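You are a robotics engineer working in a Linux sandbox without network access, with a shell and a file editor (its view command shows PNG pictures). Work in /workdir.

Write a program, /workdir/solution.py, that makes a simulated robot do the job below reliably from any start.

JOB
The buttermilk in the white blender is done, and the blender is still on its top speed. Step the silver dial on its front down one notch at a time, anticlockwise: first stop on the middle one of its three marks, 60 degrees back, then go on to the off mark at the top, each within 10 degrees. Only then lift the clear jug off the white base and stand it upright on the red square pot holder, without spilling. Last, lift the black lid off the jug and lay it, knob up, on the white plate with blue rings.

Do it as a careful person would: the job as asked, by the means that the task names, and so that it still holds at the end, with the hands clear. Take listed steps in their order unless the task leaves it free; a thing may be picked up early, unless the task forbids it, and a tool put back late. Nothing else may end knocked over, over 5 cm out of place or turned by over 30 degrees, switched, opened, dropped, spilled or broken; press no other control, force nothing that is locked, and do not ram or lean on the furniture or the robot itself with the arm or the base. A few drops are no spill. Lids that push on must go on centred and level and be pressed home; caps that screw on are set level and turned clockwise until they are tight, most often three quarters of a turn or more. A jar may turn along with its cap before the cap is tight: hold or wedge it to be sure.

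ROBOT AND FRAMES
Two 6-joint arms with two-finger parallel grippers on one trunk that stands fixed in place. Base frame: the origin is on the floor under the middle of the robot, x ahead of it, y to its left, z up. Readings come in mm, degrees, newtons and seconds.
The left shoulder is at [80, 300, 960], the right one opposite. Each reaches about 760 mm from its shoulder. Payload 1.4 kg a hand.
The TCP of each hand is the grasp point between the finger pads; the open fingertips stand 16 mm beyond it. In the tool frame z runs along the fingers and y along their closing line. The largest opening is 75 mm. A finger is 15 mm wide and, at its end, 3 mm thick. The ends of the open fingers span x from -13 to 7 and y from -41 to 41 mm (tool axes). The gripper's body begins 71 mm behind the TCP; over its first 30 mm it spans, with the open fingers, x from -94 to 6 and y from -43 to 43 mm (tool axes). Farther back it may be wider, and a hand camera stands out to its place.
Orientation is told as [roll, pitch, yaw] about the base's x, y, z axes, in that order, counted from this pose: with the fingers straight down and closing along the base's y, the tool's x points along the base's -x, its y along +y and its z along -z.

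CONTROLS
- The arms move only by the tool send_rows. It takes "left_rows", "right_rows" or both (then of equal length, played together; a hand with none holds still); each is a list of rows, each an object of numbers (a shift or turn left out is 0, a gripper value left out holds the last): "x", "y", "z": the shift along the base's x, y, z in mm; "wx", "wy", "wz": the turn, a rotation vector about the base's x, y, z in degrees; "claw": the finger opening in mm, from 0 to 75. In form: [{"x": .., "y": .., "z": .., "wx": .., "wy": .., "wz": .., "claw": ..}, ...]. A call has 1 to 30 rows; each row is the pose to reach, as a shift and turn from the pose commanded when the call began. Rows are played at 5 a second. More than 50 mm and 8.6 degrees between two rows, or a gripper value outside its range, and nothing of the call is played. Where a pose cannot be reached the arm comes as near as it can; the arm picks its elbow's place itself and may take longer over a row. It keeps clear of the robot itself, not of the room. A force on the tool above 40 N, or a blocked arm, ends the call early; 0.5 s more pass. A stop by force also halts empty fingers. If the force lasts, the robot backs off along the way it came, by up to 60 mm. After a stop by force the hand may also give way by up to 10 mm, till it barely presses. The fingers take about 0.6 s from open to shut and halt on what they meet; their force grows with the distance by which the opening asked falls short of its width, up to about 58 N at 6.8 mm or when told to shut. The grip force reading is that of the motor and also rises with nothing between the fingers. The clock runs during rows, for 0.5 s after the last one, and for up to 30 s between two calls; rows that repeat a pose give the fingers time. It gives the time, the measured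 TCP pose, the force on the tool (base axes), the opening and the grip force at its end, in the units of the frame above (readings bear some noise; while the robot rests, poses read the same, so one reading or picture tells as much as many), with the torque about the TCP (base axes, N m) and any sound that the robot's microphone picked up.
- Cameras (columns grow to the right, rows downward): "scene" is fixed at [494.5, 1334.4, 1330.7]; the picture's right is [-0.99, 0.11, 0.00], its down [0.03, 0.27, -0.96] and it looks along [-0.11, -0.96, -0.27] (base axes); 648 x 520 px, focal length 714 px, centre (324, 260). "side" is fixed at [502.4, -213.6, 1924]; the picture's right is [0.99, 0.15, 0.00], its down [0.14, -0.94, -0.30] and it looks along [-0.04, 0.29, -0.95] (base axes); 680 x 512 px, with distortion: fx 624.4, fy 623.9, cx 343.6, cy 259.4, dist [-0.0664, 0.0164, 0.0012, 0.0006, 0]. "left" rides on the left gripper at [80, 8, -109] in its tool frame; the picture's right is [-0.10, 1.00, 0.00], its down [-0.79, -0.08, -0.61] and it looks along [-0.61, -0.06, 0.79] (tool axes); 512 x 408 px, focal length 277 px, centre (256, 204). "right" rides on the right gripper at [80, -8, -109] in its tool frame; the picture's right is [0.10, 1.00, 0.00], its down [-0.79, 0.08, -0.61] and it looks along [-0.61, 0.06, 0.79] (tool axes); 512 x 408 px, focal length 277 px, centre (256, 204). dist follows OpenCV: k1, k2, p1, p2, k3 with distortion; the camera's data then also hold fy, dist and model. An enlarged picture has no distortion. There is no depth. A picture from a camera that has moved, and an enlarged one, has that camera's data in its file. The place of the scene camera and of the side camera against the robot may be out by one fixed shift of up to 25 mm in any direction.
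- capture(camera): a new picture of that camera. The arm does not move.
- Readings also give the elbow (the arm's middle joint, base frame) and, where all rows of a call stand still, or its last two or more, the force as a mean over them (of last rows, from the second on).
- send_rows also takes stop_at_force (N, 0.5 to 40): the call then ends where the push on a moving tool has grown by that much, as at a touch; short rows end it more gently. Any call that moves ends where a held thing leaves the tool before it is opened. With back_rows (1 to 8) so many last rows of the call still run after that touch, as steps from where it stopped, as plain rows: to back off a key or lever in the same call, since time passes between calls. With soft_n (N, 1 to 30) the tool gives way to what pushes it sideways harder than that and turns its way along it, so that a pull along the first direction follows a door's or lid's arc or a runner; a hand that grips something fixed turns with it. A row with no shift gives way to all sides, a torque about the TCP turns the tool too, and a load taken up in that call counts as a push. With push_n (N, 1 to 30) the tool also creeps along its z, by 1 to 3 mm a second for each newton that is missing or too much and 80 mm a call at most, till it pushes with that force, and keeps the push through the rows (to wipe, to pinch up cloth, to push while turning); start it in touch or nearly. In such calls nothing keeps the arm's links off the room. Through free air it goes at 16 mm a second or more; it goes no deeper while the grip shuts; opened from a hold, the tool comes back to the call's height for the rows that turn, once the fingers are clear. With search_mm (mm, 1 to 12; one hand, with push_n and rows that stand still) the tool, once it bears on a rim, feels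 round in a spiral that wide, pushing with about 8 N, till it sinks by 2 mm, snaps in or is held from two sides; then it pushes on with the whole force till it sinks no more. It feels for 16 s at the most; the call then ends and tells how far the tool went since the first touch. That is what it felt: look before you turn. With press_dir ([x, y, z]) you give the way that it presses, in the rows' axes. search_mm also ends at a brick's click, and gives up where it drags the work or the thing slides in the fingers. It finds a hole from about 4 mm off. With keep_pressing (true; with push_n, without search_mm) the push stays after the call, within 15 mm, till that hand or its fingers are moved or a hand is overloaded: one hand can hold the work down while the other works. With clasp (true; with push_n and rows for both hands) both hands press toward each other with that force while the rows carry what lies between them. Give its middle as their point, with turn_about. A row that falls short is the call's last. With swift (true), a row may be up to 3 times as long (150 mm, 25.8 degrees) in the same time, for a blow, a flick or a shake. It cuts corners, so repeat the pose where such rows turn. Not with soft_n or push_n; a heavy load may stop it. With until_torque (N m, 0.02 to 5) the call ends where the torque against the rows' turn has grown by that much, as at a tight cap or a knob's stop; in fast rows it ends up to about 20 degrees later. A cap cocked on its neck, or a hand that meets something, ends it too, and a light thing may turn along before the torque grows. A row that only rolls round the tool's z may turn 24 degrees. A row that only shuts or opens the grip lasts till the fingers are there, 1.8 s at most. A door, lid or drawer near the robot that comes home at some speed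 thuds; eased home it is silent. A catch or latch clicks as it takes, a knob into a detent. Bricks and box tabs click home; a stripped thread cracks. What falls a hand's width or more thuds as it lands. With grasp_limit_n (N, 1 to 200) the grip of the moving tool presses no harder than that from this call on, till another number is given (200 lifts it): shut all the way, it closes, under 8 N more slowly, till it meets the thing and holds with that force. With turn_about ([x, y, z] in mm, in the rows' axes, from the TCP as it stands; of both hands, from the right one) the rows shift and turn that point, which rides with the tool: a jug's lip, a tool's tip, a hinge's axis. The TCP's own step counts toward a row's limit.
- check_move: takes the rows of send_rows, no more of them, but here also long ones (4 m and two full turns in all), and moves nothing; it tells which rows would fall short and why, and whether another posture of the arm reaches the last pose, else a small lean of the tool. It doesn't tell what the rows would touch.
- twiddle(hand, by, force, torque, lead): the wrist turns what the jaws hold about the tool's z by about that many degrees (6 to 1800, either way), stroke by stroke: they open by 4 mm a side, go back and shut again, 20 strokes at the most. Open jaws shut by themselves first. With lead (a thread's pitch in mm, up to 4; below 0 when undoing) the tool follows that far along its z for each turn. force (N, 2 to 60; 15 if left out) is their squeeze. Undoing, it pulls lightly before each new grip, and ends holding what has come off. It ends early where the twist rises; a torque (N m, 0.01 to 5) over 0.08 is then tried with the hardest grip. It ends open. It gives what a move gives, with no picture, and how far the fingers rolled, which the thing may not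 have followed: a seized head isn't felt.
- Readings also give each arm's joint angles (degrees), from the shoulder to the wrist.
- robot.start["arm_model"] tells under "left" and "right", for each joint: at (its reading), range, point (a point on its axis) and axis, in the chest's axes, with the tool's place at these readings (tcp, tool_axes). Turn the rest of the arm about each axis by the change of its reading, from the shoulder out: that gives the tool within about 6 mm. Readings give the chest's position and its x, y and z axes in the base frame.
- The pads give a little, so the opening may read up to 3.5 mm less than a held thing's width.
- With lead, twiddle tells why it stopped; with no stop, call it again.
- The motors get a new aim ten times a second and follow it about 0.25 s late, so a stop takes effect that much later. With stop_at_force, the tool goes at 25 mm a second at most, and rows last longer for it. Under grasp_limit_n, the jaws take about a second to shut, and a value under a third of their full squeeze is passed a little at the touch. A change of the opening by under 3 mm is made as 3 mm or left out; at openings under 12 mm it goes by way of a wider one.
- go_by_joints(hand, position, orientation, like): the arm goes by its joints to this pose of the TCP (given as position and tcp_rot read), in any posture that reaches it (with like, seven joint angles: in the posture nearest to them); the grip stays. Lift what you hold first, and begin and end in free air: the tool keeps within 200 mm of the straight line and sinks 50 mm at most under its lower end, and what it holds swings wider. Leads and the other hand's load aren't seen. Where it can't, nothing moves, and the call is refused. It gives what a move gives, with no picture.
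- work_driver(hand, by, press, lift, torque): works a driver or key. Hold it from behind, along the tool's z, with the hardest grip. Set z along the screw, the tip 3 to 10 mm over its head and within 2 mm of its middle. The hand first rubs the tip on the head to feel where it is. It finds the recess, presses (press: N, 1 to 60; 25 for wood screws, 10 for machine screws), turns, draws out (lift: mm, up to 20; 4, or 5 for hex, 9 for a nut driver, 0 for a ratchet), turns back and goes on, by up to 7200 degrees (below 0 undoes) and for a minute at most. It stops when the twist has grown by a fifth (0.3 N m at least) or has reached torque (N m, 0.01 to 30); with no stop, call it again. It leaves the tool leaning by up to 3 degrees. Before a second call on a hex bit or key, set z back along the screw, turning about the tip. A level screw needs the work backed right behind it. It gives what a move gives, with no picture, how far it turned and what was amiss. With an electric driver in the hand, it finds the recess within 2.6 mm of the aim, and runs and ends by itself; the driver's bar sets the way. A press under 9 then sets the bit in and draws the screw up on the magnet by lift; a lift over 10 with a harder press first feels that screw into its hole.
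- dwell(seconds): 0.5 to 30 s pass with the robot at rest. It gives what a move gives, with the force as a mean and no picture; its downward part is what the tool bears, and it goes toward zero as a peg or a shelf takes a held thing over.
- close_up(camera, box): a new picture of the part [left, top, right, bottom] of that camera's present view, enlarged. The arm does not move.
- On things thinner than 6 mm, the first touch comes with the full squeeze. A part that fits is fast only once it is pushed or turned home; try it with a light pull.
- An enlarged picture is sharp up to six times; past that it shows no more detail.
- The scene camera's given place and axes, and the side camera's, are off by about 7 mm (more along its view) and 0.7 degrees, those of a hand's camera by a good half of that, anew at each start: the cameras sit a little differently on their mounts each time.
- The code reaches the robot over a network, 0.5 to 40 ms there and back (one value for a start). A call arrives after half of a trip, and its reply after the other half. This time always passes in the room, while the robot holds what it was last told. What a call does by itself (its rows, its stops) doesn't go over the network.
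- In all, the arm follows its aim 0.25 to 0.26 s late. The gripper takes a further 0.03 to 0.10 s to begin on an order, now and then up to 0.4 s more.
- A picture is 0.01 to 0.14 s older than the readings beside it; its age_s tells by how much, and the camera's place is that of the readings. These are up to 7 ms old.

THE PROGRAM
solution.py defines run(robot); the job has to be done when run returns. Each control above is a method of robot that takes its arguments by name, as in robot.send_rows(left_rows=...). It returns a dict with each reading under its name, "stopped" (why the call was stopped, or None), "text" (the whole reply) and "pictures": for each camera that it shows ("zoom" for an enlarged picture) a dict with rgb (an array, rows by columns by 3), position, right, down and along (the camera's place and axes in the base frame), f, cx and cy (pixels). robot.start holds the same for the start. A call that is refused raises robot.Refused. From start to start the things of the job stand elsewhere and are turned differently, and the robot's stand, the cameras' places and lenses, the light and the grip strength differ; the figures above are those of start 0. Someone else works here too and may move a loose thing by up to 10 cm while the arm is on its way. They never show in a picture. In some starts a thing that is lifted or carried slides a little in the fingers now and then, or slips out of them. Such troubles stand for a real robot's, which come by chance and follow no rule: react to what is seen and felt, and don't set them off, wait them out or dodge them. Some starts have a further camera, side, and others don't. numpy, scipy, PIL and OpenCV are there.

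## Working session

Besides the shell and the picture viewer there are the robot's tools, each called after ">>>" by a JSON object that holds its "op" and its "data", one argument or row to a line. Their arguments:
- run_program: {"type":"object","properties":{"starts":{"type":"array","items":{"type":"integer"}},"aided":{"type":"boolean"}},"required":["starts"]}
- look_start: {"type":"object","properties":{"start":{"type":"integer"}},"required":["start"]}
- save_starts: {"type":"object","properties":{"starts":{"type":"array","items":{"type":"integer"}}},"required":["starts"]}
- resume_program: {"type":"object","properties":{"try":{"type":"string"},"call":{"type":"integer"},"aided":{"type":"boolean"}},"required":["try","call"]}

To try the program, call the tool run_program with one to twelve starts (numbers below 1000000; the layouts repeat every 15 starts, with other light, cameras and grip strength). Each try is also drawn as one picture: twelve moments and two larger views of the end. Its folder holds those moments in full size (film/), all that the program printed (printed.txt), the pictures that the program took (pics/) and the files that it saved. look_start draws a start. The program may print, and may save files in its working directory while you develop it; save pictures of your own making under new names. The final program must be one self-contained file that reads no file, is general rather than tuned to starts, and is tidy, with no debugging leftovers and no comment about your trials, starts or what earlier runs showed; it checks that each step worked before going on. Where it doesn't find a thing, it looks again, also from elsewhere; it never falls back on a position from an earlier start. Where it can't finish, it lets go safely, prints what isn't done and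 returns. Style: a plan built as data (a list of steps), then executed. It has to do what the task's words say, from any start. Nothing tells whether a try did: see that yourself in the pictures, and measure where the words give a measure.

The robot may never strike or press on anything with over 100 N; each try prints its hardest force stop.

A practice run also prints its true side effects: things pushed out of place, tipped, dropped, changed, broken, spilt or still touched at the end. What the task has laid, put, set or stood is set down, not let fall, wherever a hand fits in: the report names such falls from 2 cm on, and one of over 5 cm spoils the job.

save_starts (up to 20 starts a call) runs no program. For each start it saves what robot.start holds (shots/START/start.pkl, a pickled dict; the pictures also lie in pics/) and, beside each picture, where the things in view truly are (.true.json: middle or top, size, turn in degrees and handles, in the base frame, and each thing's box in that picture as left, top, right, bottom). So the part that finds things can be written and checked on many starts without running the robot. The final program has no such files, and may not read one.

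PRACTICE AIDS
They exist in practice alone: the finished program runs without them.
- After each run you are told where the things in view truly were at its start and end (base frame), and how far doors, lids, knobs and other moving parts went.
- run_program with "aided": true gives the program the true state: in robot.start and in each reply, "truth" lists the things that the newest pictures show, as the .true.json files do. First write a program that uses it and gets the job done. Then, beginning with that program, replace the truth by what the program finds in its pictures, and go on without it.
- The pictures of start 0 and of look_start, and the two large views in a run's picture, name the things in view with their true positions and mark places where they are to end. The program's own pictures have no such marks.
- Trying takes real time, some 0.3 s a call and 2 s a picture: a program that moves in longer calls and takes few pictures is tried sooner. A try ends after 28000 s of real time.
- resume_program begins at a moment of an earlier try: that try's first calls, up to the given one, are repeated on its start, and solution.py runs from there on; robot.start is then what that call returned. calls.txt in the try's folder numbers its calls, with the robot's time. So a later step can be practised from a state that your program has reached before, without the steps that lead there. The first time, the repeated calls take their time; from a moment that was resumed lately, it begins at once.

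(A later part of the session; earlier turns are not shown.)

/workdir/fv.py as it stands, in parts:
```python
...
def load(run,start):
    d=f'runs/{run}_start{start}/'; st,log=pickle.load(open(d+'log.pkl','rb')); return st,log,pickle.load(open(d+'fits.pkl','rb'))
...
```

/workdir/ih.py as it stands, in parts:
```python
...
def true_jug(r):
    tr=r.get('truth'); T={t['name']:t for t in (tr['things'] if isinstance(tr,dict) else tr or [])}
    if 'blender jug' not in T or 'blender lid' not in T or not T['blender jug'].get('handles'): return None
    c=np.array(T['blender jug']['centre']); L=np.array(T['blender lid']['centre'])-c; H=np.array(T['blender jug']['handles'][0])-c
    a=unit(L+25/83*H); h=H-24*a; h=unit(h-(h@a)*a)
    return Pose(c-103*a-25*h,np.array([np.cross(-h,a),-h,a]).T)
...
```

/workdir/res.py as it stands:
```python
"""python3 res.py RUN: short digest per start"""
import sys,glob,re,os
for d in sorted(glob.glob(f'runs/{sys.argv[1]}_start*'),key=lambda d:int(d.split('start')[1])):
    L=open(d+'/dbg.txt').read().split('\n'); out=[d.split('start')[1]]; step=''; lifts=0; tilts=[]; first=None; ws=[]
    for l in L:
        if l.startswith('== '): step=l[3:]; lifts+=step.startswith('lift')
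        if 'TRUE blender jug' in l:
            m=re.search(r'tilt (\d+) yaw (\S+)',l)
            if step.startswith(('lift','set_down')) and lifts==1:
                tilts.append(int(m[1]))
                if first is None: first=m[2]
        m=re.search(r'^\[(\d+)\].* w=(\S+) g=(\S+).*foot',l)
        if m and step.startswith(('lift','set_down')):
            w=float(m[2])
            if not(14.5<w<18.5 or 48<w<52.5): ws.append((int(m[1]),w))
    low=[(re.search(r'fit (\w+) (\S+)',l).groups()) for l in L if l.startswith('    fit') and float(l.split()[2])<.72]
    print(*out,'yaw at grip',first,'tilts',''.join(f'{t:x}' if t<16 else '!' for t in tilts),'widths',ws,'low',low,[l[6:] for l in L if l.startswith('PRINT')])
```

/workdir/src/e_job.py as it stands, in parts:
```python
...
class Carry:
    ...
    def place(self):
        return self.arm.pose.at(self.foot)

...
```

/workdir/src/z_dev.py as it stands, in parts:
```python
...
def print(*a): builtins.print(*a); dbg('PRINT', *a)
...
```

>>> {"op": "run_program", "data": {
  "starts": [51,52,53,54,55,56,57,58,59,60,61,62],
  "aided": true
}}

```text
start 51: the program ran to its end; ended at 181 s after 180 calls; force stops 0; side effects: none; picture: runs/032_start51/film.png
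truly, at the start (base frame, mm): mixer grinder speed dial middle [577.0, -60.0, 885.0], turned to 120.0 degrees (shut 0.0, open 120.0); blender jug middle [670.0, -85.0, 1053.0], turned -90.0 degrees; pot holder middle [512.0, 119.0, 806.0], turned 0.0 degrees; blender lid middle [670.0, -60.0, 1162.0], turned -90.0 degrees; dinner plate middle [331.0, 369.0, 812.0], turned 0.0 degrees; tongs middle [515.0, 425.0, 815.0], turned -87.0 degrees; chilli middle [450.0, -100.0, 810.0], turned -80.0 degrees; chilli middle [485.0, -100.0, 810.0], turned -88.0 degrees; chilli middle [520.0, -100.0, 810.0], turned -96.0 degrees; cinnamon jar middle [685.0, 305.0, 923.0], turned 180.0 degrees; oil spoon middle [565.0, 500.0, 807.0], turned 82.0 degrees; dish cloth middle [303.0, -3.0, 801.0], its own corners [[224.0, 82.0, 801.0], [219.0, -77.0, 801.0], [378.0, -84.0, 801.0], [383.0, 75.0, 801.0]], 100% lying open; paprika jar middle [690.0, 305.0, 1045.0], turned 180.0 degrees; oil jar middle [722.0, 437.0, 874.0], turned -72.0 degrees; lid middle [722.0, 437.0, 940.0], turned -72.0 degrees; wooden spatula middle [687.0, 506.0, 869.0], turned -178.0 degrees
truly, at the end (base frame, mm): mixer grinder speed dial middle [577.0, -60.0, 885.0], turned to 0.0 degrees (shut 0.0, open 120.0); blender jug middle [519.0, 95.0, 912.0], turned -85.0 degrees; pot holder middle [518.0, 130.0, 806.0], turned 1.0 degrees; blender lid middle [336.0, 370.0, 822.0], turned -66.0 degrees; dinner plate middle [331.0, 369.0, 812.0], turned 1.0 degrees; paprika jar middle [690.0, 305.0, 1045.0], turned 180.0 degrees; tongs middle [515.0, 425.0, 815.0], turned -87.0 degrees; chilli middle [450.0, -100.0, 810.0], turned -80.0 degrees; chilli middle [485.0, -100.0, 810.0], turned -88.0 degrees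; cinnamon jar middle [685.0, 305.0, 923.0], turned 180.0 degrees; chilli middle [520.0, -100.0, 810.0], turned -96.0 degrees; oil spoon middle [565.0, 500.0, 807.0], turned 82.0 degrees; lid middle [722.0, 437.0, 940.0], turned -72.0 degrees; dish cloth middle [303.0, -3.0, 801.0], its own corners [[224.0, 82.0, 801.0], [219.0, -77.0, 801.0], [378.0, -84.0, 801.0], [383.0, 75.0, 801.0]], 100% lying open; mixer grinder drive middle [670.0, -60.0, 946.0], turned to 117163.9 degrees (shut 0.0, open 180.0)
truly, parts that move: mixer grinder speed dial turns from 0 (shut) to 120 (open) degrees: 120 at the start, 0 to 120 on the way, 0 at the end; kitchen scale tare button slides from 0 (shut) to 2 (open) mm: -0 at the start, -0 to -0 on the way, -0 at the end; second right drawers drawer slides from 0 (shut) to 475 (open) mm: 0 at the start, 0 to 0 on the way, 0 at the end; mixer grinder drive turns from 0 (shut) to 180 (open) degrees: 117164 at the start, 117164 to 117164 on the way, 117164 at the end
Done.

start 52: the program ran to its end; ended at 182 s after 175 calls; force stops 0; side effects: none; picture: runs/032_start52/film.png
truly, at the start (base frame, mm): mixer grinder speed dial middle [577.0, -60.0, 885.0], turned to 120.0 degrees (shut 0.0, open 120.0); blender jug middle [670.0, -85.0, 1053.0], turned -90.0 degrees; pot holder middle [547.0, 127.0, 806.0], turned 177.0 degrees; blender lid middle [670.0, -60.0, 1162.0], turned -90.0 degrees; dinner plate middle [310.0, 386.0, 812.0], turned 102.0 degrees; tongs middle [515.0, 425.0, 815.0], turned -87.0 degrees; chilli middle [450.0, -100.0, 810.0], turned -80.0 degrees; chilli middle [485.0, -100.0, 810.0], turned -88.0 degrees; chilli middle [520.0, -100.0, 810.0], turned -96.0 degrees;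 cinnamon jar middle [685.0, 305.0, 923.0], turned 180.0 degrees; oil spoon middle [565.0, 500.0, 807.0], turned 82.0 degrees; lid middle [685.0, 305.0, 957.0], turned 180.0 degrees; top right drawers drawer middle [441.0, 50.0, 688.0], slid to 0.0 (shut 0.0, open 475.0); dish cloth middle [303.0, -3.0, 801.0], its own corners [[224.0, 82.0, 801.0], [219.0, -77.0, 801.0], [378.0, -84.0, 801.0], [383.0, 75.0, 801.0]], 100% lying open; paprika jar middle [690.0, 305.0, 1045.0], turned 180.0 degrees; lid middle [690.0, 305.0, 1079.0], turned 180.0 degrees
truly, at the end (base frame, mm): mixer grinder speed dial middle [577.0, -60.0, 885.0], turned to 0.4 degrees (shut 0.0, open 120.0); blender jug middle [550.0, 118.0, 913.0], turned -107.0 degrees; pot holder middle [552.0, 131.0, 806.0], turned 176.0 degrees; blender lid middle [319.0, 398.0, 823.0], turned -109.0 degrees; dinner plate middle [310.0, 386.0, 812.0], turned 102.0 degrees; lid middle [690.0, 305.0, 1079.0], turned 180.0 degrees; tongs middle [515.0, 425.0, 815.0], turned -87.0 degrees; paprika jar middle [690.0, 305.0, 1045.0], turned 180.0 degrees; lid middle [685.0, 305.0, 957.0], turned 180.0 degrees; chilli middle [450.0, -100.0, 810.0], turned -80.0 degrees; chilli middle [485.0, -100.0, 810.0], turned -88.0 degrees; cinnamon jar middle [685.0, 305.0, 923.0], turned 180.0 degrees; chilli middle [520.0, -100.0, 810.0], turned -96.0 degrees; oil spoon middle [565.0, 500.0, 807.0], turned 82.0 degrees; lid middle [722.0, 437.0, 940.0], turned -72.0 degrees; dish cloth middle [303.0, -3.0, 801.0], its own corners [[224.0, 82.0, 801.0], [219.0, -77.0, 801.0], [378.0, -84.0, 801.0], [383.0, 75.0, 801.0]], 100% lying open
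truly, parts that move: mixer grinder speed dial turns from 0 (shut) to 120 (open) degrees: 120 at the start, 0.4 to 120 on the way, 0.4 at the end; top right drawers drawer slides from 0 (shut) to 475 (open) mm: 0 at the start, 0 to 0 on the way, 0 at the end; kitchen scale tare button slides from 0 (shut) to 2 (open) mm: -0 at the start, -0 to -0 on the way, -0 at the end; second right drawers drawer slides from 0 (shut) to 475 (open) mm: 0 at the start, 0 to 0 on the way, 0 at the end; mixer grinder drive turns from 0 (shut) to 180 (open) degrees: 120500 at the start, 120500 to 120500 on the way, 120500 at the end; right pot cupboard door turns from 0 (shut) to 108 (open) degrees: 0 at the start, 0 to 0 on the way, 0 at the end
Done.

start 53: the program ran to its end; ended at 180 s after 179 calls; force stops 0; side effects: none; picture: runs/032_start53/film.png
truly, at the start (base frame, mm): mixer grinder speed dial middle [577.0, -10.0, 885.0], turned to 120.0 degrees (shut 0.0, open 120.0); blender jug middle [670.0, -35.0, 1053.0], turned -90.0 degrees; pot holder middle [480.0, 150.0, 806.0], turned -90.0 degrees; blender lid middle [670.0, -10.0, 1162.0], turned -90.0 degrees; dinner plate middle [300.0, 396.0, 812.0], turned 1.0 degrees; tongs middle [515.0, 475.0, 815.0], turned -87.0 degrees; chilli middle [450.0, -50.0, 810.0], turned -80.0 degrees; chilli middle [485.0, -50.0, 810.0], turned -88.0 degrees; dish cloth middle [303.0, 47.0, 801.0], its own corners [[224.0, 132.0, 801.0], [219.0, -27.0, 801.0], [378.0, -34.0, 801.0], [383.0, 125.0, 801.0]], 100% lying open; top right drawers drawer middle [441.0, 100.0, 688.0], slid to 0.0 (shut 0.0, open 475.0); chilli middle [520.0, -50.0, 810.0], turned -96.0 degrees; oil spoon middle [565.0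, 550.0, 807.0], turned 82.0 degrees; turmeric jar middle [765.0, 355.0, 923.0], turned 180.0 degrees; oil jar middle [722.0, 487.0, 874.0], turned -72.0 degrees; second right drawers drawer middle [441.0, 100.0, 566.0], slid to 0.0 (shut 0.0, open 475.0); lid middle [765.0, 355.0, 957.0], turned 180.0 degrees
truly, at the end (base frame, mm): mixer grinder speed dial middle [577.0, -10.0, 885.0], turned to 0.3 degrees (shut 0.0, open 120.0); blender jug middle [481.0, 137.0, 913.0], turned -68.0 degrees; pot holder middle [484.0, 153.0, 806.0], turned -89.0 degrees; blender lid middle [308.0, 405.0, 822.0], turned -66.0 degrees; dinner plate middle [300.0, 396.0, 812.0], turned 0.0 degrees; tongs middle [515.0, 475.0, 815.0], turned -87.0 degrees; dish cloth middle [303.0, 47.0, 801.0], its own corners [[224.0, 132.0, 801.0], [219.0, -27.0, 801.0], [378.0, -34.0, 801.0], [383.0, 125.0, 801.0]], 100% lying open; chilli middle [450.0, -50.0, 810.0], turned -80.0 degrees; chilli middle [485.0, -50.0, 810.0], turned -88.0 degrees; chilli middle [520.0, -50.0, 810.0], turned -96.0 degrees; lid middle [780.0, 355.0, 1079.0], turned -180.0 degrees
truly, parts that move: mixer grinder speed dial turns from 0 (shut) to 120 (open) degrees: 120 at the start, 0.3 to 120 on the way, 0.3 at the end; top right drawers drawer slides from 0 (shut) to 475 (open) mm: 0 at the start, 0 to 0 on the way, 0 at the end; second right drawers drawer slides from 0 (shut) to 475 (open) mm: 0 at the start, 0 to 0 on the way, 0 at the end; kitchen scale tare button slides from 0 (shut) to 2 (open) mm: -0 at the start, -0 to -0 on the way, -0 at the end; mixer grinder drive turns from 0 (shut) to 180 (open) degrees: 119403 at the start, 119403 to 119403 on the way, 119403 at the end; right pot cupboard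 door turns from 0 (shut) to 108 (open) degrees: 0 at the start, 0 to 0 on the way, 0 at the end
Done.

start 54: the program ran to its end; ended at 194 s after 192 calls; force stops 0; side effects: none; picture: runs/032_start54/film.png
truly, at the start (base frame, mm): mixer grinder speed dial middle [577.0, -60.0, 885.0], turned to 120.0 degrees (shut 0.0, open 120.0); blender jug middle [670.0, -85.0, 1053.0], turned -90.0 degrees; pot holder middle [508.0, 133.0, 806.0], turned 85.0 degrees; blender lid middle [670.0, -60.0, 1162.0], turned -90.0 degrees; dinner plate middle [313.0, 403.0, 812.0], turned 11.0 degrees; tongs middle [515.0, 425.0, 815.0], turned -87.0 degrees; chilli middle [450.0, -100.0, 810.0], turned -80.0 degrees; chilli middle [485.0, -100.0, 810.0], turned -88.0 degrees; chilli middle [520.0, -100.0, 810.0], turned -96.0 degrees; cinnamon jar middle [685.0, 305.0, 923.0], turned 180.0 degrees; oil spoon middle [565.0, 500.0, 807.0], turned 82.0 degrees; lid middle [685.0, 305.0, 957.0], turned 180.0 degrees; dish cloth middle [303.0, -3.0, 801.0], its own corners [[224.0, 82.0, 801.0], [219.0, -77.0, 801.0], [378.0, -84.0, 801.0], [383.0, 75.0, 801.0]], 100% lying open; paprika jar middle [690.0, 305.0, 1045.0], turned 180.0 degrees; lid middle [690.0, 305.0, 1079.0], turned 180.0 degrees; oil jar middle [722.0, 437.0, 874.0], turned -72.0 degrees
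truly, at the end (base frame, mm): mixer grinder speed dial middle [577.0, -60.0, 885.0], turned to 0.3 degrees (shut 0.0, open 120.0); blender jug middle [535.0, 114.0, 912.0], turned -92.0 degrees; pot holder middle [513.0, 140.0, 806.0], turned 86.0 degrees; blender lid middle [322.0, 412.0, 823.0], turned -15.0 degrees; dinner plate middle [313.0, 403.0, 812.0], turned 11.0 degrees; lid middle [690.0, 305.0, 1079.0], turned 180.0 degrees; paprika jar middle [690.0, 305.0, 1045.0], turned 180.0 degrees; tongs middle [515.0, 425.0, 815.0], turned -87.0 degrees; lid middle [685.0, 305.0, 957.0], turned 180.0 degrees; chilli middle [450.0, -100.0, 810.0], turned -80.0 degrees; chilli middle [485.0, -100.0, 810.0], turned -88.0 degrees; cinnamon jar middle [685.0, 305.0, 923.0], turned 180.0 degrees; chilli middle [520.0, -100.0, 810.0], turned -96.0 degrees; oil spoon middle [565.0, 500.0, 807.0], turned 82.0 degrees; lid middle [722.0, 437.0, 940.0], turned -72.0 degrees; dish cloth middle [303.0, -3.0, 801.0], its own corners [[224.0, 82.0, 801.0], [219.0, -77.0, 801.0], [378.0, -84.0, 801.0], [383.0, 75.0, 801.0]], 100% lying open
truly, parts that move: mixer grinder speed dial turns from 0 (shut) to 120 (open) degrees: 120 at the start, 0.3 to 120 on the way, 0.3 at the end; kitchen scale tare button slides from 0 (shut) to 2 (open) mm: -0 at the start, -0 to -0 on the way, -0 at the end; mixer grinder drive turns from 0 (shut) to 180 (open) degrees: 117498 at the start, 117498 to 117498 on the way, 117498 at the end
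Done.

start 55: the program ran to its end; ended at 196 s after 198 calls; force stops 0; side effects: none; picture: runs/032_start55/film.png
truly, at the start (base frame, mm): mixer grinder speed dial middle [577.0, -60.0, 885.0], turned to 120.0 degrees (shut 0.0, open 120.0); blender jug middle [670.0, -85.0, 1053.0], turned -90.0 degrees; pot holder middle [521.0, 151.0, 806.0], turned 91.0 degrees; blender lid middle [670.0, -60.0, 1162.0], turned -90.0 degrees; dinner plate middle [319.0, 403.0, 812.0], turned -177.0 degrees; tongs middle [515.0, 425.0, 815.0], turned -87.0 degrees; chilli middle [450.0, -100.0, 810.0], turned -80.0 degrees; chilli middle [485.0, -100.0, 810.0], turned -88.0 degrees; chilli middle [520.0, -100.0, 810.0], turned -96.0 degrees; cinnamon jar middle [685.0, 305.0, 923.0], turned 180.0 degrees; oil spoon middle [565.0, 500.0, 807.0], turned 82.0 degrees; lid middle [685.0, 305.0, 957.0], turned 180.0 degrees; dish cloth middle [303.0, -3.0, 801.0], its own corners [[224.0, 82.0, 801.0], [219.0, -77.0, 801.0], [378.0, -84.0, 801.0], [383.0, 75.0, 801.0]], 100% lying open; paprika jar middle [690.0, 305.0, 1045.0], turned 180.0 degrees; lid middle [690.0, 305.0, 1079.0], turned 180.0 degrees; oil jar middle [722.0, 437.0, 874.0], turned -72.0 degrees
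truly, at the end (base frame, mm): mixer grinder speed dial middle [577.0, -60.0, 885.0], turned to 0.1 degrees (shut 0.0, open 120.0); blender jug middle [543.0, 131.0, 912.0], turned -86.0 degrees; pot holder middle [525.0, 156.0, 806.0], turned 91.0 degrees; blender lid middle [329.0, 403.0, 822.0], turned -8.0 degrees; dinner plate middle [319.0, 403.0, 812.0], turned -177.0 degrees; lid middle [690.0, 305.0, 1079.0], turned 180.0 degrees; tongs middle [515.0, 425.0, 815.0], turned -87.0 degrees; paprika jar middle [690.0, 305.0, 1045.0], turned 180.0 degrees; lid middle [685.0, 305.0, 957.0], turned 180.0 degrees; chilli middle [450.0, -100.0, 810.0], turned -80.0 degrees; cinnamon jar middle [685.0, 305.0, 923.0], turned 180.0 degrees; chilli middle [485.0, -100.0, 810.0], turned -88.0 degrees; chilli middle [520.0, -100.0, 810.0], turned -96.0 degrees; oil spoon middle [565.0, 500.0, 807.0], turned 82.0 degrees; lid middle [722.0, 437.0, 940.0], turned -72.0 degrees; dish cloth middle [303.0, -3.0, 801.0], its own corners [[224.0, 82.0, 801.0], [219.0, -77.0, 801.0], [378.0, -84.0, 801.0], [383.0, 75.0, 801.0]], 100% lying open
truly, parts that move: mixer grinder speed dial turns from 0 (shut) to 120 (open) degrees: 120 at the start, 0.1 to 120 on the way, 0.1 at the end; kitchen scale tare button slides from 0 (shut) to 2 (open) mm: -0 at the start, -0 to -0 on the way, -0 at the end; mixer grinder drive turns from 0 (shut) to 180 (open) degrees: 119235 at the start, 119235 to 119235 on the way, 119235 at the end
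Done.

start 56: the program ran to its end; ended at 186 s after 184 calls; force stops 0; side effects: none; picture: runs/032_start56/film.png
truly, at the start (base frame, mm): mixer grinder speed dial middle [577.0, -60.0, 885.0], turned to 120.0 degrees (shut 0.0, open 120.0); blender jug middle [670.0, -85.0, 1053.0], turned -90.0 degrees; pot holder middle [480.0, 100.0, 806.0], turned -90.0 degrees; blender lid middle [670.0, -60.0, 1162.0], turned -90.0 degrees; dinner plate middle [334.0, 324.0, 812.0], turned 87.0 degrees; tongs middle [515.0, 425.0, 815.0], turned -87.0 degrees; chilli middle [450.0, -100.0, 810.0], turned -80.0 degrees; chilli middle [485.0, -100.0, 810.0], turned -88.0 degrees; chilli middle [520.0, -100.0, 810.0], turned -96.0 degrees; cinnamon jar middle [685.0, 305.0, 923.0], turned 180.0 degrees; oil spoon middle [565.0, 500.0, 807.0], turned 82.0 degrees; lid middle [685.0, 305.0, 957.0], turned 180.0 degrees; top right drawers drawer middle [441.0, 50.0, 688.0], slid to 0.0 (shut 0.0, open 475.0); dish cloth middle [303.0, -3.0, 801.0], its own corners [[224.0, 82.0, 801.0], [219.0, -77.0, 801.0], [378.0, -84.0, 801.0], [383.0, 75.0, 801.0]], 100% lying open; paprika jar middle [690.0, 305.0, 1045.0], turned 180.0 degrees; lid middle [690.0, 305.0, 1079.0], turned 180.0 degrees
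truly, at the end (base frame, mm): mixer grinder speed dial middle [577.0, -60.0, 885.0], turned to 0.3 degrees (shut 0.0, open 120.0); blender jug middle [490.0, 86.0, 913.0], turned -66.0 degrees; pot holder middle [488.0, 106.0, 806.0], turned -89.0 degrees; blender lid middle [345.0, 330.0, 823.0], turned -37.0 degrees; dinner plate middle [334.0, 324.0, 812.0], turned 87.0 degrees; lid middle [690.0, 305.0, 1079.0], turned 180.0 degrees; paprika jar middle [690.0, 305.0, 1045.0], turned 180.0 degrees; tongs middle [515.0, 425.0, 815.0], turned -87.0 degrees; lid middle [685.0, 305.0, 957.0], turned 180.0 degrees; chilli middle [450.0, -100.0, 810.0], turned -80.0 degrees; chilli middle [485.0, -100.0, 810.0], turned -88.0 degrees; cinnamon jar middle [685.0, 305.0, 923.0], turned 180.0 degrees; chilli middle [520.0, -100.0, 810.0], turned -96.0 degrees; oil spoon middle [565.0, 500.0, 807.0], turned 82.0 degrees; lid middle [722.0, 437.0, 940.0], turned -72.0 degrees; dish cloth middle [303.0, -3.0, 801.0], its own corners [[224.0, 82.0, 801.0], [219.0, -77.0, 801.0], [378.0, -84.0, 801.0], [383.0, 75.0, 801.0]], 100% lying open
truly, parts that move: mixer grinder speed dial turns from 0 (shut) to 120 (open) degrees: 120 at the start, 0.3 to 120 on the way, 0.3 at the end; top right drawers drawer slides from 0 (shut) to 475 (open) mm: 0 at the start, 0 to 0 on the way, 0 at the end; kitchen scale tare button slides from 0 (shut) to 2 (open) mm: -0 at the start, -0 to -0 on the way, -0 at the end; mixer grinder drive turns from 0 (shut) to 180 (open) degrees: 126255 at the start, 126255 to 126255 on the way, 126255 at the end
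Done.

start 57: the program ran to its end; ended at 192 s after 190 calls; force stops 0; side effects: none; picture: runs/032_start57/film.png
truly, at the start (base frame, mm): mixer grinder speed dial middle [577.0, -60.0, 885.0], turned to 120.0 degrees (shut 0.0, open 120.0); blender jug middle [670.0, -85.0, 1053.0], turned -90.0 degrees; pot holder middle [479.0, 63.0, 806.0], turned 100.0 degrees; blender lid middle [670.0, -60.0, 1162.0], turned -90.0 degrees; dinner plate middle [309.0, 328.0, 812.0], turned -83.0 degrees; tongs middle [515.0, 425.0, 815.0], turned -87.0 degrees; chilli middle [450.0, -100.0, 810.0], turned -80.0 degrees; chilli middle [485.0, -100.0, 810.0], turned -88.0 degrees; chilli middle [520.0, -100.0, 810.0], turned -96.0 degrees; cinnamon jar middle [685.0, 305.0, 923.0], turned 180.0 degrees; oil spoon middle [565.0, 500.0, 807.0], turned 82.0 degrees; lid middle [685.0, 305.0, 957.0], turned 180.0 degrees; top right drawers drawer middle [441.0, 50.0, 688.0], slid to 0.0 (shut 0.0, open 475.0); dish cloth middle [303.0, -3.0, 801.0], its own corners [[224.0, 82.0, 801.0], [219.0, -77.0, 801.0], [378.0, -84.0, 801.0], [383.0, 75.0, 801.0]], 100% lying open; paprika jar middle [690.0, 305.0, 1045.0], turned 180.0 degrees; lid middle [690.0, 305.0, 1079.0], turned 180.0 degrees
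truly, at the end (base frame, mm): mixer grinder speed dial middle [577.0, -60.0, 885.0], turned to 0.4 degrees (shut 0.0, open 120.0); blender jug middle [500.0, 49.0, 912.0], turned -87.0 degrees; pot holder middle [485.0, 69.0, 806.0], turned 99.0 degrees; blender lid middle [324.0, 323.0, 823.0], turned -89.0 degrees; dinner plate middle [309.0, 328.0, 812.0], turned -83.0 degrees; lid middle [690.0, 305.0, 1079.0], turned 180.0 degrees; paprika jar middle [690.0, 305.0, 1045.0], turned 180.0 degrees; tongs middle [515.0, 425.0, 815.0], turned -87.0 degrees; chilli middle [450.0, -100.0, 810.0], turned -80.0 degrees; lid middle [685.0, 305.0, 957.0], turned 180.0 degrees; chilli middle [485.0, -100.0, 810.0], turned -88.0 degrees; cinnamon jar middle [685.0, 305.0, 923.0], turned 180.0 degrees; chilli middle [520.0, -100.0, 810.0], turned -96.0 degrees; oil spoon middle [565.0, 500.0, 807.0], turned 82.0 degrees; lid middle [722.0, 437.0, 940.0], turned -72.0 degrees; dish cloth middle [303.0, -3.0, 801.0], its own corners [[224.0, 82.0, 801.0], [219.0, -77.0, 801.0], [378.0, -84.0, 801.0], [383.0, 75.0, 801.0]], 100% lying open
truly, parts that move: mixer grinder speed dial turns from 0 (shut) to 120 (open) degrees: 120 at the start, 0.4 to 120 on the way, 0.4 at the end; top right drawers drawer slides from 0 (shut) to 475 (open) mm: 0 at the start, 0 to 0 on the way, 0 at the end; kitchen scale tare button slides from 0 (shut) to 2 (open) mm: -0 at the start, -0 to -0 on the way, -0 at the end; second right drawers drawer slides from 0 (shut) to 475 (open) mm: 0 at the start, 0 to 0 on the way, 0 at the end; mixer grinder drive turns from 0 (shut) to 180 (open) degrees: 122634 at the start, 122634 to 122634 on the way, 122634 at the end; right pot cupboard door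 turns from 0 (shut) to 108 (open) degrees: 0 at the start, 0 to 0 on the way, 0 at the end
Done.

start 58: the program ran to its end; ended at 190 s after 189 calls; force stops 0; side effects: none; picture: runs/032_start58/film.png
truly, at the start (base frame, mm): mixer grinder speed dial middle [577.0, -60.0, 885.0], turned to 120.0 degrees (shut 0.0, open 120.0); blender jug middle [670.0, -85.0, 1053.0], turned -90.0 degrees; pot holder middle [480.0, 100.0, 806.0], turned -90.0 degrees; blender lid middle [670.0, -60.0, 1162.0], turned -90.0 degrees; dinner plate middle [318.0, 343.0, 812.0], turned 96.0 degrees; tongs middle [515.0, 425.0, 815.0], turned -87.0 degrees; chilli middle [450.0, -100.0, 810.0], turned -80.0 degrees; chilli middle [485.0, -100.0, 810.0], turned -88.0 degrees; chilli middle [520.0, -100.0, 810.0], turned -96.0 degrees; oil spoon middle [565.0, 500.0, 807.0], turned 82.0 degrees; top right drawers drawer middle [441.0, 50.0, 688.0], slid to 0.0 (shut 0.0, open 475.0); dish cloth middle [303.0, -3.0, 801.0], its own corners [[224.0, 82.0, 801.0], [219.0, -77.0, 801.0], [378.0, -84.0, 801.0], [383.0, 75.0, 801.0]], 100% lying open; oil jar middle [722.0, 437.0, 874.0], turned -72.0 degrees; lid middle [722.0, 437.0, 940.0], turned -72.0 degrees; wooden spatula middle [687.0, 506.0, 869.0], turned -178.0 degrees; mixer grinder middle [670.0, -60.0, 875.0], turned -90.0 degrees
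truly, at the end (base frame, mm): mixer grinder speed dial middle [577.0, -60.0, 885.0], turned to 0.4 degrees (shut 0.0, open 120.0); blender jug middle [487.0, 84.0, 913.0], turned -66.0 degrees; pot holder middle [486.0, 105.0, 806.0], turned -89.0 degrees; blender lid middle [323.0, 349.0, 822.0], turned -11.0 degrees; dinner plate middle [318.0, 343.0, 812.0], turned 96.0 degrees; tongs middle [515.0, 425.0, 815.0], turned -87.0 degrees; chilli middle [450.0, -100.0, 810.0], turned -80.0 degrees; chilli middle [485.0, -100.0, 810.0], turned -88.0 degrees; chilli middle [520.0, -100.0, 810.0], turned -96.0 degrees; oil spoon middle [565.0, 500.0, 807.0], turned 82.0 degrees; lid middle [722.0, 437.0, 940.0], turned -72.0 degrees; dish cloth middle [303.0, -3.0, 801.0], its own corners [[224.0, 82.0, 801.0], [219.0, -77.0, 801.0], [378.0, -84.0, 801.0], [383.0, 75.0, 801.0]], 100% lying open; mixer grinder drive middle [670.0, -60.0, 946.0], turned to 121973.5 degrees (shut 0.0, open 180.0)
truly, parts that move: mixer grinder speed dial turns from 0 (shut) to 120 (open) degrees: 120 at the start, 0.4 to 120 on the way, 0.4 at the end; top right drawers drawer slides from 0 (shut) to 475 (open) mm: 0 at the start, 0 to 0 on the way, 0 at the end; kitchen scale tare button slides from 0 (shut) to 2 (open) mm: -0 at the start, -0 to -0 on the way, -0 at the end; mixer grinder drive turns from 0 (shut) to 180 (open) degrees: 121974 at the start, 121974 to 121974 on the way, 121974 at the end
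Done.

start 59: the program ran to its end; ended at 190 s after 187 calls; force stops 0; side effects: none; picture: runs/032_start59/film.png
truly, at the start (base frame, mm): mixer grinder speed dial middle [577.0, -10.0, 885.0], turned to 120.0 degrees (shut 0.0, open 120.0); blender jug middle [670.0, -35.0, 1053.0], turned -90.0 degrees; pot holder middle [472.0, 119.0, 806.0], turned -90.0 degrees; blender lid middle [670.0, -10.0, 1162.0], turned -90.0 degrees; dinner plate middle [319.0, 387.0, 812.0], turned 94.0 degrees; tongs middle [515.0, 475.0, 815.0], turned -87.0 degrees; chilli middle [450.0, -50.0, 810.0], turned -80.0 degrees; chilli middle [485.0, -50.0, 810.0], turned -88.0 degrees; chilli middle [520.0, -50.0, 810.0], turned -96.0 degrees; dish cloth middle [303.0, 47.0, 801.0], its own corners [[224.0, 132.0, 801.0], [219.0, -27.0, 801.0], [378.0, -34.0, 801.0], [383.0, 125.0, 801.0]], 100% lying open; oil spoon middle [565.0, 550.0, 807.0], turned 82.0 degrees; kitchen scale tare button middle [694.0, 140.0, 819.0], slid to -0.0 (shut 0.0, open 2.0); oil jar middle [722.0, 487.0, 874.0], turned -72.0 degrees; lid middle [722.0, 487.0, 940.0], turned -72.0 degrees; wooden spatula middle [687.0, 556.0, 869.0], turned -178.0 degrees; spice rack middle [778.0, 357.0, 951.0], turned -90.0 degrees
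truly, at the end (base frame, mm): mixer grinder speed dial middle [577.0, -10.0, 885.0], turned to 0.0 degrees (shut 0.0, open 120.0); blender jug middle [491.0, 114.0, 913.0], turned -58.0 degrees; pot holder middle [478.0, 123.0, 806.0], turned -90.0 degrees; blender lid middle [325.0, 394.0, 822.0], turned -19.0 degrees; dinner plate middle [319.0, 387.0, 812.0], turned 94.0 degrees; tongs middle [515.0, 475.0, 815.0], turned -87.0 degrees; chilli middle [450.0, -50.0, 810.0], turned -80.0 degrees; dish cloth middle [303.0, 47.0, 801.0], its own corners [[224.0, 132.0, 801.0], [219.0, -27.0, 801.0], [378.0, -34.0, 801.0], [383.0, 125.0, 801.0]], 100% lying open; chilli middle [485.0, -50.0, 810.0], turned -88.0 degrees; chilli middle [520.0, -50.0, 810.0], turned -96.0 degrees
truly, parts that move: mixer grinder speed dial turns from 0 (shut) to 120 (open) degrees: 120 at the start, -0 to 120 on the way, 0 at the end; kitchen scale tare button slides from 0 (shut) to 2 (open) mm: -0 at the start, -0 to -0 on the way, -0 at the end; tap spout turns from 0 (shut) to 60 (open) degrees: 0 at the start, 0 to 0 on the way, 0 at the end; mixer grinder drive turns from 0 (shut) to 180 (open) degrees: 117783 at the start, 117783 to 117783 on the way, 117783 at the end
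Done.

start 60: the program ran to its end; ended at 186 s after 186 calls; force stops 0; side effects: none; picture: runs/032_start60/film.png
truly, at the start (base frame, mm): mixer grinder speed dial middle [577.0, -60.0, 885.0], turned to 120.0 degrees (shut 0.0, open 120.0); blender jug middle [670.0, -85.0, 1053.0], turned -90.0 degrees; pot holder middle [480.0, 100.0, 806.0], turned -90.0 degrees; blender lid middle [670.0, -60.0, 1162.0], turned -90.0 degrees; dinner plate middle [320.0, 349.0, 812.0], turned -87.0 degrees; tongs middle [515.0, 425.0, 815.0], turned -87.0 degrees; chilli middle [450.0, -100.0, 810.0], turned -80.0 degrees; chilli middle [485.0, -100.0, 810.0], turned -88.0 degrees; chilli middle [520.0, -100.0, 810.0], turned -96.0 degrees; oil spoon middle [565.0, 500.0, 807.0], turned 82.0 degrees; dish cloth middle [303.0, -3.0, 801.0], its own corners [[224.0, 82.0, 801.0], [219.0, -77.0, 801.0], [378.0, -84.0, 801.0], [383.0, 75.0, 801.0]], 100% lying open; oil jar middle [722.0, 437.0, 874.0], turned -72.0 degrees; lid middle [722.0, 437.0, 940.0], turned -72.0 degrees; wooden spatula middle [687.0, 506.0, 869.0], turned -178.0 degrees; mixer grinder middle [670.0, -60.0, 875.0], turned -90.0 degrees; kitchen scale tare button middle [694.0, 90.0, 819.0], slid to -0.0 (shut 0.0, open 2.0)
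truly, at the end (base frame, mm): mixer grinder speed dial middle [577.0, -60.0, 885.0], turned to 0.3 degrees (shut 0.0, open 120.0); blender jug middle [480.0, 87.0, 913.0], turned -76.0 degrees; pot holder middle [486.0, 106.0, 806.0], turned -89.0 degrees; blender lid middle [331.0, 355.0, 823.0], turned -55.0 degrees; dinner plate middle [320.0, 349.0, 812.0], turned -87.0 degrees; tongs middle [515.0, 425.0, 815.0], turned -87.0 degrees; chilli middle [450.0, -100.0, 810.0], turned -80.0 degrees; chilli middle [485.0, -100.0, 810.0], turned -88.0 degrees; chilli middle [520.0, -100.0, 810.0], turned -96.0 degrees; oil spoon middle [565.0, 500.0, 807.0], turned 82.0 degrees; lid middle [722.0, 437.0, 940.0], turned -72.0 degrees; dish cloth middle [303.0, -3.0, 801.0], its own corners [[224.0, 82.0, 801.0], [219.0, -77.0, 801.0], [378.0, -84.0, 801.0], [383.0, 75.0, 801.0]], 100% lying open; mixer grinder drive middle [670.0, -60.0, 946.0], turned to 122703.1 degrees (shut 0.0, open 180.0)
truly, parts that move: mixer grinder speed dial turns from 0 (shut) to 120 (open) degrees: 120 at the start, 0.3 to 120 on the way, 0.3 at the end; kitchen scale tare button slides from 0 (shut) to 2 (open) mm: -0 at the start, -0 to -0 on the way, -0 at the end; mixer grinder drive turns from 0 (shut) to 180 (open) degrees: 122703 at the start, 122703 to 122703 on the way, 122703 at the end
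Done.

start 61: the program ran to its end; ended at 179 s after 181 calls; force stops 0; side effects: none; picture: runs/032_start61/film.png
truly, at the start (base frame, mm): mixer grinder speed dial middle [627.0, -10.0, 885.0], turned to 120.0 degrees (shut 0.0, open 120.0); blender jug middle [720.0, -35.0, 1053.0], turned -90.0 degrees; pot holder middle [530.0, 150.0, 806.0], turned -90.0 degrees; blender lid middle [720.0, -10.0, 1162.0], turned -90.0 degrees; dinner plate middle [357.0, 383.0, 812.0], turned 6.0 degrees; tongs middle [565.0, 475.0, 815.0], turned -87.0 degrees; dish cloth middle [353.0, 47.0, 801.0], its own corners [[274.0, 132.0, 801.0], [269.0, -27.0, 801.0], [428.0, -34.0, 801.0], [433.0, 125.0, 801.0]], 100% lying open; chilli middle [500.0, -50.0, 810.0], turned -80.0 degrees; chilli middle [535.0, -50.0, 810.0], turned -88.0 degrees; top right drawers drawer middle [491.0, 100.0, 688.0], slid to 0.0 (shut 0.0, open 475.0); chilli middle [570.0, -50.0, 810.0], turned -96.0 degrees; cinnamon jar middle [735.0, 355.0, 923.0], turned 180.0 degrees; lid middle [735.0, 355.0, 957.0], turned 180.0 degrees; oil spoon middle [615.0, 550.0, 807.0], turned 82.0 degrees; paprika jar middle [740.0, 355.0, 1045.0], turned 180.0 degrees; kitchen scale tare button middle [744.0, 140.0, 819.0], slid to -0.0 (shut 0.0, open 2.0)
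truly, at the end (base frame, mm): mixer grinder speed dial middle [627.0, -10.0, 885.0], turned to 0.0 degrees (shut 0.0, open 120.0); blender jug middle [527.0, 136.0, 913.0], turned -74.0 degrees; pot holder middle [531.0, 151.0, 806.0], turned -90.0 degrees; blender lid middle [362.0, 385.0, 822.0], turned -34.0 degrees; dinner plate middle [357.0, 383.0, 812.0], turned 6.0 degrees; lid middle [740.0, 355.0, 1079.0], turned 180.0 degrees; tongs middle [565.0, 475.0, 815.0], turned -87.0 degrees; paprika jar middle [740.0, 355.0, 1045.0], turned 180.0 degrees; dish cloth middle [353.0, 47.0, 801.0], its own corners [[274.0, 132.0, 801.0], [269.0, -27.0, 801.0], [428.0, -34.0, 801.0], [433.0, 125.0, 801.0]], 100% lying open; chilli middle [500.0, -50.0, 810.0], turned -80.0 degrees; lid middle [735.0, 355.0, 957.0], turned 180.0 degrees; chilli middle [535.0, -50.0, 810.0], turned -88.0 degrees; cinnamon jar middle [735.0, 355.0, 923.0], turned 180.0 degrees
truly, parts that move: mixer grinder speed dial turns from 0 (shut) to 120 (open) degrees: 120 at the start, 0 to 120 on the way, 0 at the end; top right drawers drawer slides from 0 (shut) to 475 (open) mm: 0 at the start, 0 to 0 on the way, 0 at the end; kitchen scale tare button slides from 0 (shut) to 2 (open) mm: -0 at the start, -0 to -0 on the way, -0 at the end; mixer grinder drive turns from 0 (shut) to 180 (open) degrees: 116478 at the start, 116478 to 116478 on the way, 116478 at the end
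Done.

start 62: the program ran to its end; ended at 180 s after 177 calls; force stops 0; side effects: none; picture: runs/032_start62/film.png
truly, at the start (base frame, mm): mixer grinder speed dial middle [627.0, -60.0, 885.0], turned to 120.0 degrees (shut 0.0, open 120.0); blender jug middle [720.0, -85.0, 1053.0], turned -90.0 degrees; pot holder middle [620.0, 142.0, 806.0], turned 92.0 degrees; blender lid middle [720.0, -60.0, 1162.0], turned -90.0 degrees; dinner plate middle [384.0, 348.0, 812.0], turned 89.0 degrees; tongs middle [565.0, 425.0, 815.0], turned -87.0 degrees; chilli middle [500.0, -100.0, 810.0], turned -80.0 degrees; chilli middle [535.0, -100.0, 810.0], turned -88.0 degrees; chilli middle [570.0, -100.0, 810.0], turned -96.0 degrees; dish cloth middle [353.0, -3.0, 801.0], its own corners [[274.0, 82.0, 801.0], [269.0, -77.0, 801.0], [428.0, -84.0, 801.0], [433.0, 75.0, 801.0]], 100% lying open; oil spoon middle [615.0, 500.0, 807.0], turned 82.0 degrees; top right drawers drawer middle [491.0, 50.0, 688.0], slid to 0.0 (shut 0.0, open 475.0); cinnamon jar middle [735.0, 305.0, 923.0], turned 180.0 degrees; lid middle [735.0, 305.0, 957.0], turned 180.0 degrees; paprika jar middle [740.0, 305.0, 1045.0], turned 180.0 degrees; lid middle [740.0, 305.0, 1079.0], turned 180.0 degrees
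truly, at the end (base frame, mm): mixer grinder speed dial middle [627.0, -60.0, 885.0], turned to 0.2 degrees (shut 0.0, open 120.0); blender jug middle [642.0, 117.0, 912.0], turned -77.0 degrees; pot holder middle [620.0, 141.0, 806.0], turned 92.0 degrees; blender lid middle [390.0, 346.0, 822.0], turned -86.0 degrees; dinner plate middle [384.0, 348.0, 812.0], turned 89.0 degrees; tongs middle [565.0, 425.0, 815.0], turned -87.0 degrees; chilli middle [500.0, -100.0, 810.0], turned -80.0 degrees; lid middle [740.0, 305.0, 1079.0], turned 180.0 degrees; paprika jar middle [740.0, 305.0, 1045.0], turned 180.0 degrees; chilli middle [535.0, -100.0, 810.0], turned -88.0 degrees; lid middle [735.0, 305.0, 957.0], turned 180.0 degrees; chilli middle [570.0, -100.0, 810.0], turned -96.0 degrees; dish cloth middle [353.0, -3.0, 801.0], its own corners [[274.0, 82.0, 801.0], [269.0, -77.0, 801.0], [428.0, -84.0, 801.0], [433.0, 75.0, 801.0]], 100% lying open; cinnamon jar middle [735.0, 305.0, 923.0], turned 180.0 degrees
truly, parts that move: mixer grinder speed dial turns from 0 (shut) to 120 (open) degrees: 120 at the start, 0.2 to 120 on the way, 0.2 at the end; top right drawers drawer slides from 0 (shut) to 475 (open) mm: 0 at the start, 0 to 0 on the way, 0 at the end; kitchen scale tare button slides from 0 (shut) to 2 (open) mm: -0 at the start, -0 to -0 on the way, -0 at the end; mixer grinder drive turns from 0 (shut) to 180 (open) degrees: 116386 at the start, 116386 to 116386 on the way, 116386 at the end
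Done.
```

```bash
cd /workdir; python3 res.py 032 | cut -c1-260; cat > off.py <<'P'
"""python3 off.py RUN: true end offsets (aided runs)"""
from ih import *
import sys
for d in sorted(glob.glob(f'runs/{sys.argv[1]}_start*'),key=lambda d:int(d.split('start')[1])):
    s=d.split('start')[1]; st,log,fits=load(sys.argv[1],s); T={}; first={}; J=None
    for n,step,kw,r in log:
        tr=r.get('truth')
        if not tr or 'camera' not in kw: continue
        for t in (tr['things'] if isinstance(tr,dict) else tr): T[t['name']]=t; first.setdefault(t['name'],t)
        if step=='check_placed' and J is None: J=true_jug(r)
    p=T['pot holder']; y=np.radians(p['yaw']); c=np.array(p['centre'][:2])
    est=[f for f in fits if f['name']=='COLLAR'][-1]; pad=[f for f in fits if f['name']=='POT_HOLDER'][-1]
    print(s,'pad yaw',round(p['yaw']),'moved',np.round(c-first['pot holder']['centre'][:2]),'jug-truthmid',np.round(J.place[:2]-c),'seen',np.round((est['pose'][0]-pad['pose'][0])[:2]),'lid',np.round(np.array(T['blender lid']['centre'])-T['dinner plate']['centre']))
P
python3 off.py 032
```

```text
51 yaw at grip -86.0 tilts 21111133 widths [] low [('HELD_JUG', '0.56'), ('HELD_JUG', '0.61'), ('HELD_JUG', '0.59'), ('HELD_JUG', '0.64'), ('HELD_JUG', '0.58'), ('HELD_JUG', '0.60'), ('HELD_JUG', '0.58'), ('HELD_JUG', '0.60')] ['Done.']
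52 yaw at grip -87.0 tilts 21111144 widths [] low [('HELD_JUG', '0.61'), ('HELD_JUG', '0.63'), ('HELD_JUG', '0.61'), ('HELD_JUG', '0.64'), ('HELD_JUG', '0.61'), ('HELD_JUG', '0.66'), ('HELD_JUG', '0.61'), ('HELD_JUG', '0.68')] ['Done.']
53 yaw at grip -88.0 tilts 22111122 widths [] low [('HELD_JUG', '0.55'), ('HELD_JUG', '0.71'), ('HELD_JUG', '0.62'), ('HELD_JUG', '0.68'), ('HELD_JUG', '0.62'), ('HELD_JUG', '0.69'), ('HELD_JUG', '0.62'), ('LID', '0.71')] ['Done.']
54 yaw at grip -86.0 tilts 23233333 widths [] low [('HELD_JUG', '0.60'), ('HELD_JUG', '0.65'), ('HELD_JUG', '0.64'), ('HELD_JUG', '0.71'), ('HELD_JUG', '0.62'), ('HELD_JUG', '0.67'), ('HELD_JUG', '0.62'), ('HELD_JUG', '0.67')] ['Done.']
55 yaw at grip -86.0 tilts 11111122 widths [] low [('HELD_JUG', '0.59'), ('HELD_JUG', '0.67'), ('HELD_JUG', '0.62'), ('HELD_JUG', '0.66'), ('HELD_JUG', '0.63'), ('HELD_JUG', '0.66'), ('HELD_JUG', '0.63'), ('HELD_JUG', '0.68')] ['Done.']
56 yaw at grip -87.0 tilts 22112244 widths [] low [('HELD_JUG', '0.58'), ('HELD_JUG', '0.63'), ('HELD_JUG', '0.60'), ('HELD_JUG', '0.63'), ('HELD_JUG', '0.60'), ('HELD_JUG', '0.68'), ('HELD_JUG', '0.61'), ('HELD_JUG', '0.64')] ['Done.']
57 yaw at grip -87.0 tilts 21001133 widths [] low [('TIPS', '0.66'), ('HELD_JUG', '0.54'), ('HELD_JUG', '0.60'), ('HELD_JUG', '0.57'), ('HELD_JUG', '0.63'), ('HELD_JUG', '0.57'), ('HELD_JUG', '0.62'), ('HELD_JUG', '0.57'), ('HELD_JUG', '0.62'), ('LID_TOP', '0.
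58 yaw at grip -88.0 tilts 22222244 widths [] low [('HELD_JUG', '0.63'), ('HELD_JUG', '0.66'), ('HELD_JUG', '0.65'), ('HELD_JUG', '0.68'), ('HELD_JUG', '0.65'), ('HELD_JUG', '0.67'), ('HELD_JUG', '0.63'), ('HELD_JUG', '0.67')] ['Done.']
59 yaw at grip -88.0 tilts 15445522 widths [] low [('HELD_JUG', '0.58'), ('HELD_JUG', '0.69'), ('HELD_JUG', '0.60'), ('HELD_JUG', '0.71'), ('HELD_JUG', '0.61'), ('HELD_JUG', '0.65'), ('HELD_JUG', '0.61'), ('HELD_JUG', '0.71')] ['Done.']
60 yaw at grip -87.0 tilts 11111144 widths [] low [('HELD_JUG', '0.59'), ('HELD_JUG', '0.62'), ('HELD_JUG', '0.62'), ('HELD_JUG', '0.66'), ('HELD_JUG', '0.62'), ('HELD_JUG', '0.66'), ('HELD_JUG', '0.62'), ('HELD_JUG', '0.67')] ['Done.']
61 yaw at grip -86.0 tilts 16444433 widths [(76, 14.4), (78, 14.4), (79, 14.4), (80, 14.4), (81, 14.4), (82, 14.4), (83, 14.4), (84, 14.4), (85, 14.4), (86, 14.4), (87, 14.4), (88, 14.4), (90, 14.4), (91, 14.4), (92, 14.4), (93, 14.4), (97, 14.4), (98, 14.4), 
62 yaw at grip -87.0 tilts 11331122 widths [] low [('HELD_JUG', '0.61'), ('HELD_JUG', '0.65'), ('HELD_JUG', '0.64'), ('HELD_JUG', '0.69'), ('HELD_JUG', '0.64'), ('HELD_JUG', '0.67'), ('HELD_JUG', '0.63'), ('HELD_JUG', '0.68'), ('LID_TOP', '0.66')] ['Done.']
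51 pad yaw 1 moved [ 6. 11.] jug-truthmid [  2. -12.] seen [1. 5.] lid [ 5.  1. 10.]
52 pad yaw 176 moved [5. 4.] jug-truthmid [1. 7.] seen [ 0. -0.] lid [ 9. 12. 11.]
53 pad yaw -89 moved [4. 3.] jug-truthmid [-11.   2.] seen [1. 4.] lid [ 8.  9. 10.]
54 pad yaw 86 moved [5. 7.] jug-truthmid [20. -3.] seen [8. 4.] lid [ 9.  9. 11.]
55 pad yaw 91 moved [4. 5.] jug-truthmid [16. -1.] seen [1. 2.] lid [10.  0. 10.]
56 pad yaw -89 moved [8. 6.] jug-truthmid [-5. -2.] seen [4. 1.] lid [11.  6. 11.]
57 pad yaw 99 moved [6. 6.] jug-truthmid [13.  4.] seen [0. 7.] lid [15. -5. 11.]
58 pad yaw -89 moved [6. 5.] jug-truthmid [-5. -3.] seen [2. 2.] lid [ 5.  6. 10.]
59 pad yaw -90 moved [6. 4.] jug-truthmid [3. 6.] seen [13.  9.] lid [ 6.  7. 10.]
60 pad yaw -89 moved [6. 6.] jug-truthmid [-12.   1.] seen [-0.  6.] lid [11.  6. 11.]
61 pad yaw -90 moved [1. 1.] jug-truthmid [-9.  4.] seen [3. 7.] lid [ 5.  2. 10.]
62 pad yaw 92 moved [ 0. -1.] jug-truthmid [15. -1.] seen [3. 2.] lid [ 6. -2. 10.]
```

```bash
cd /workdir; python3 fv.py 032 51,57,59 HELD_JUG:1,LID_TOP:0 3 1.0
```

```text
(no output)
```

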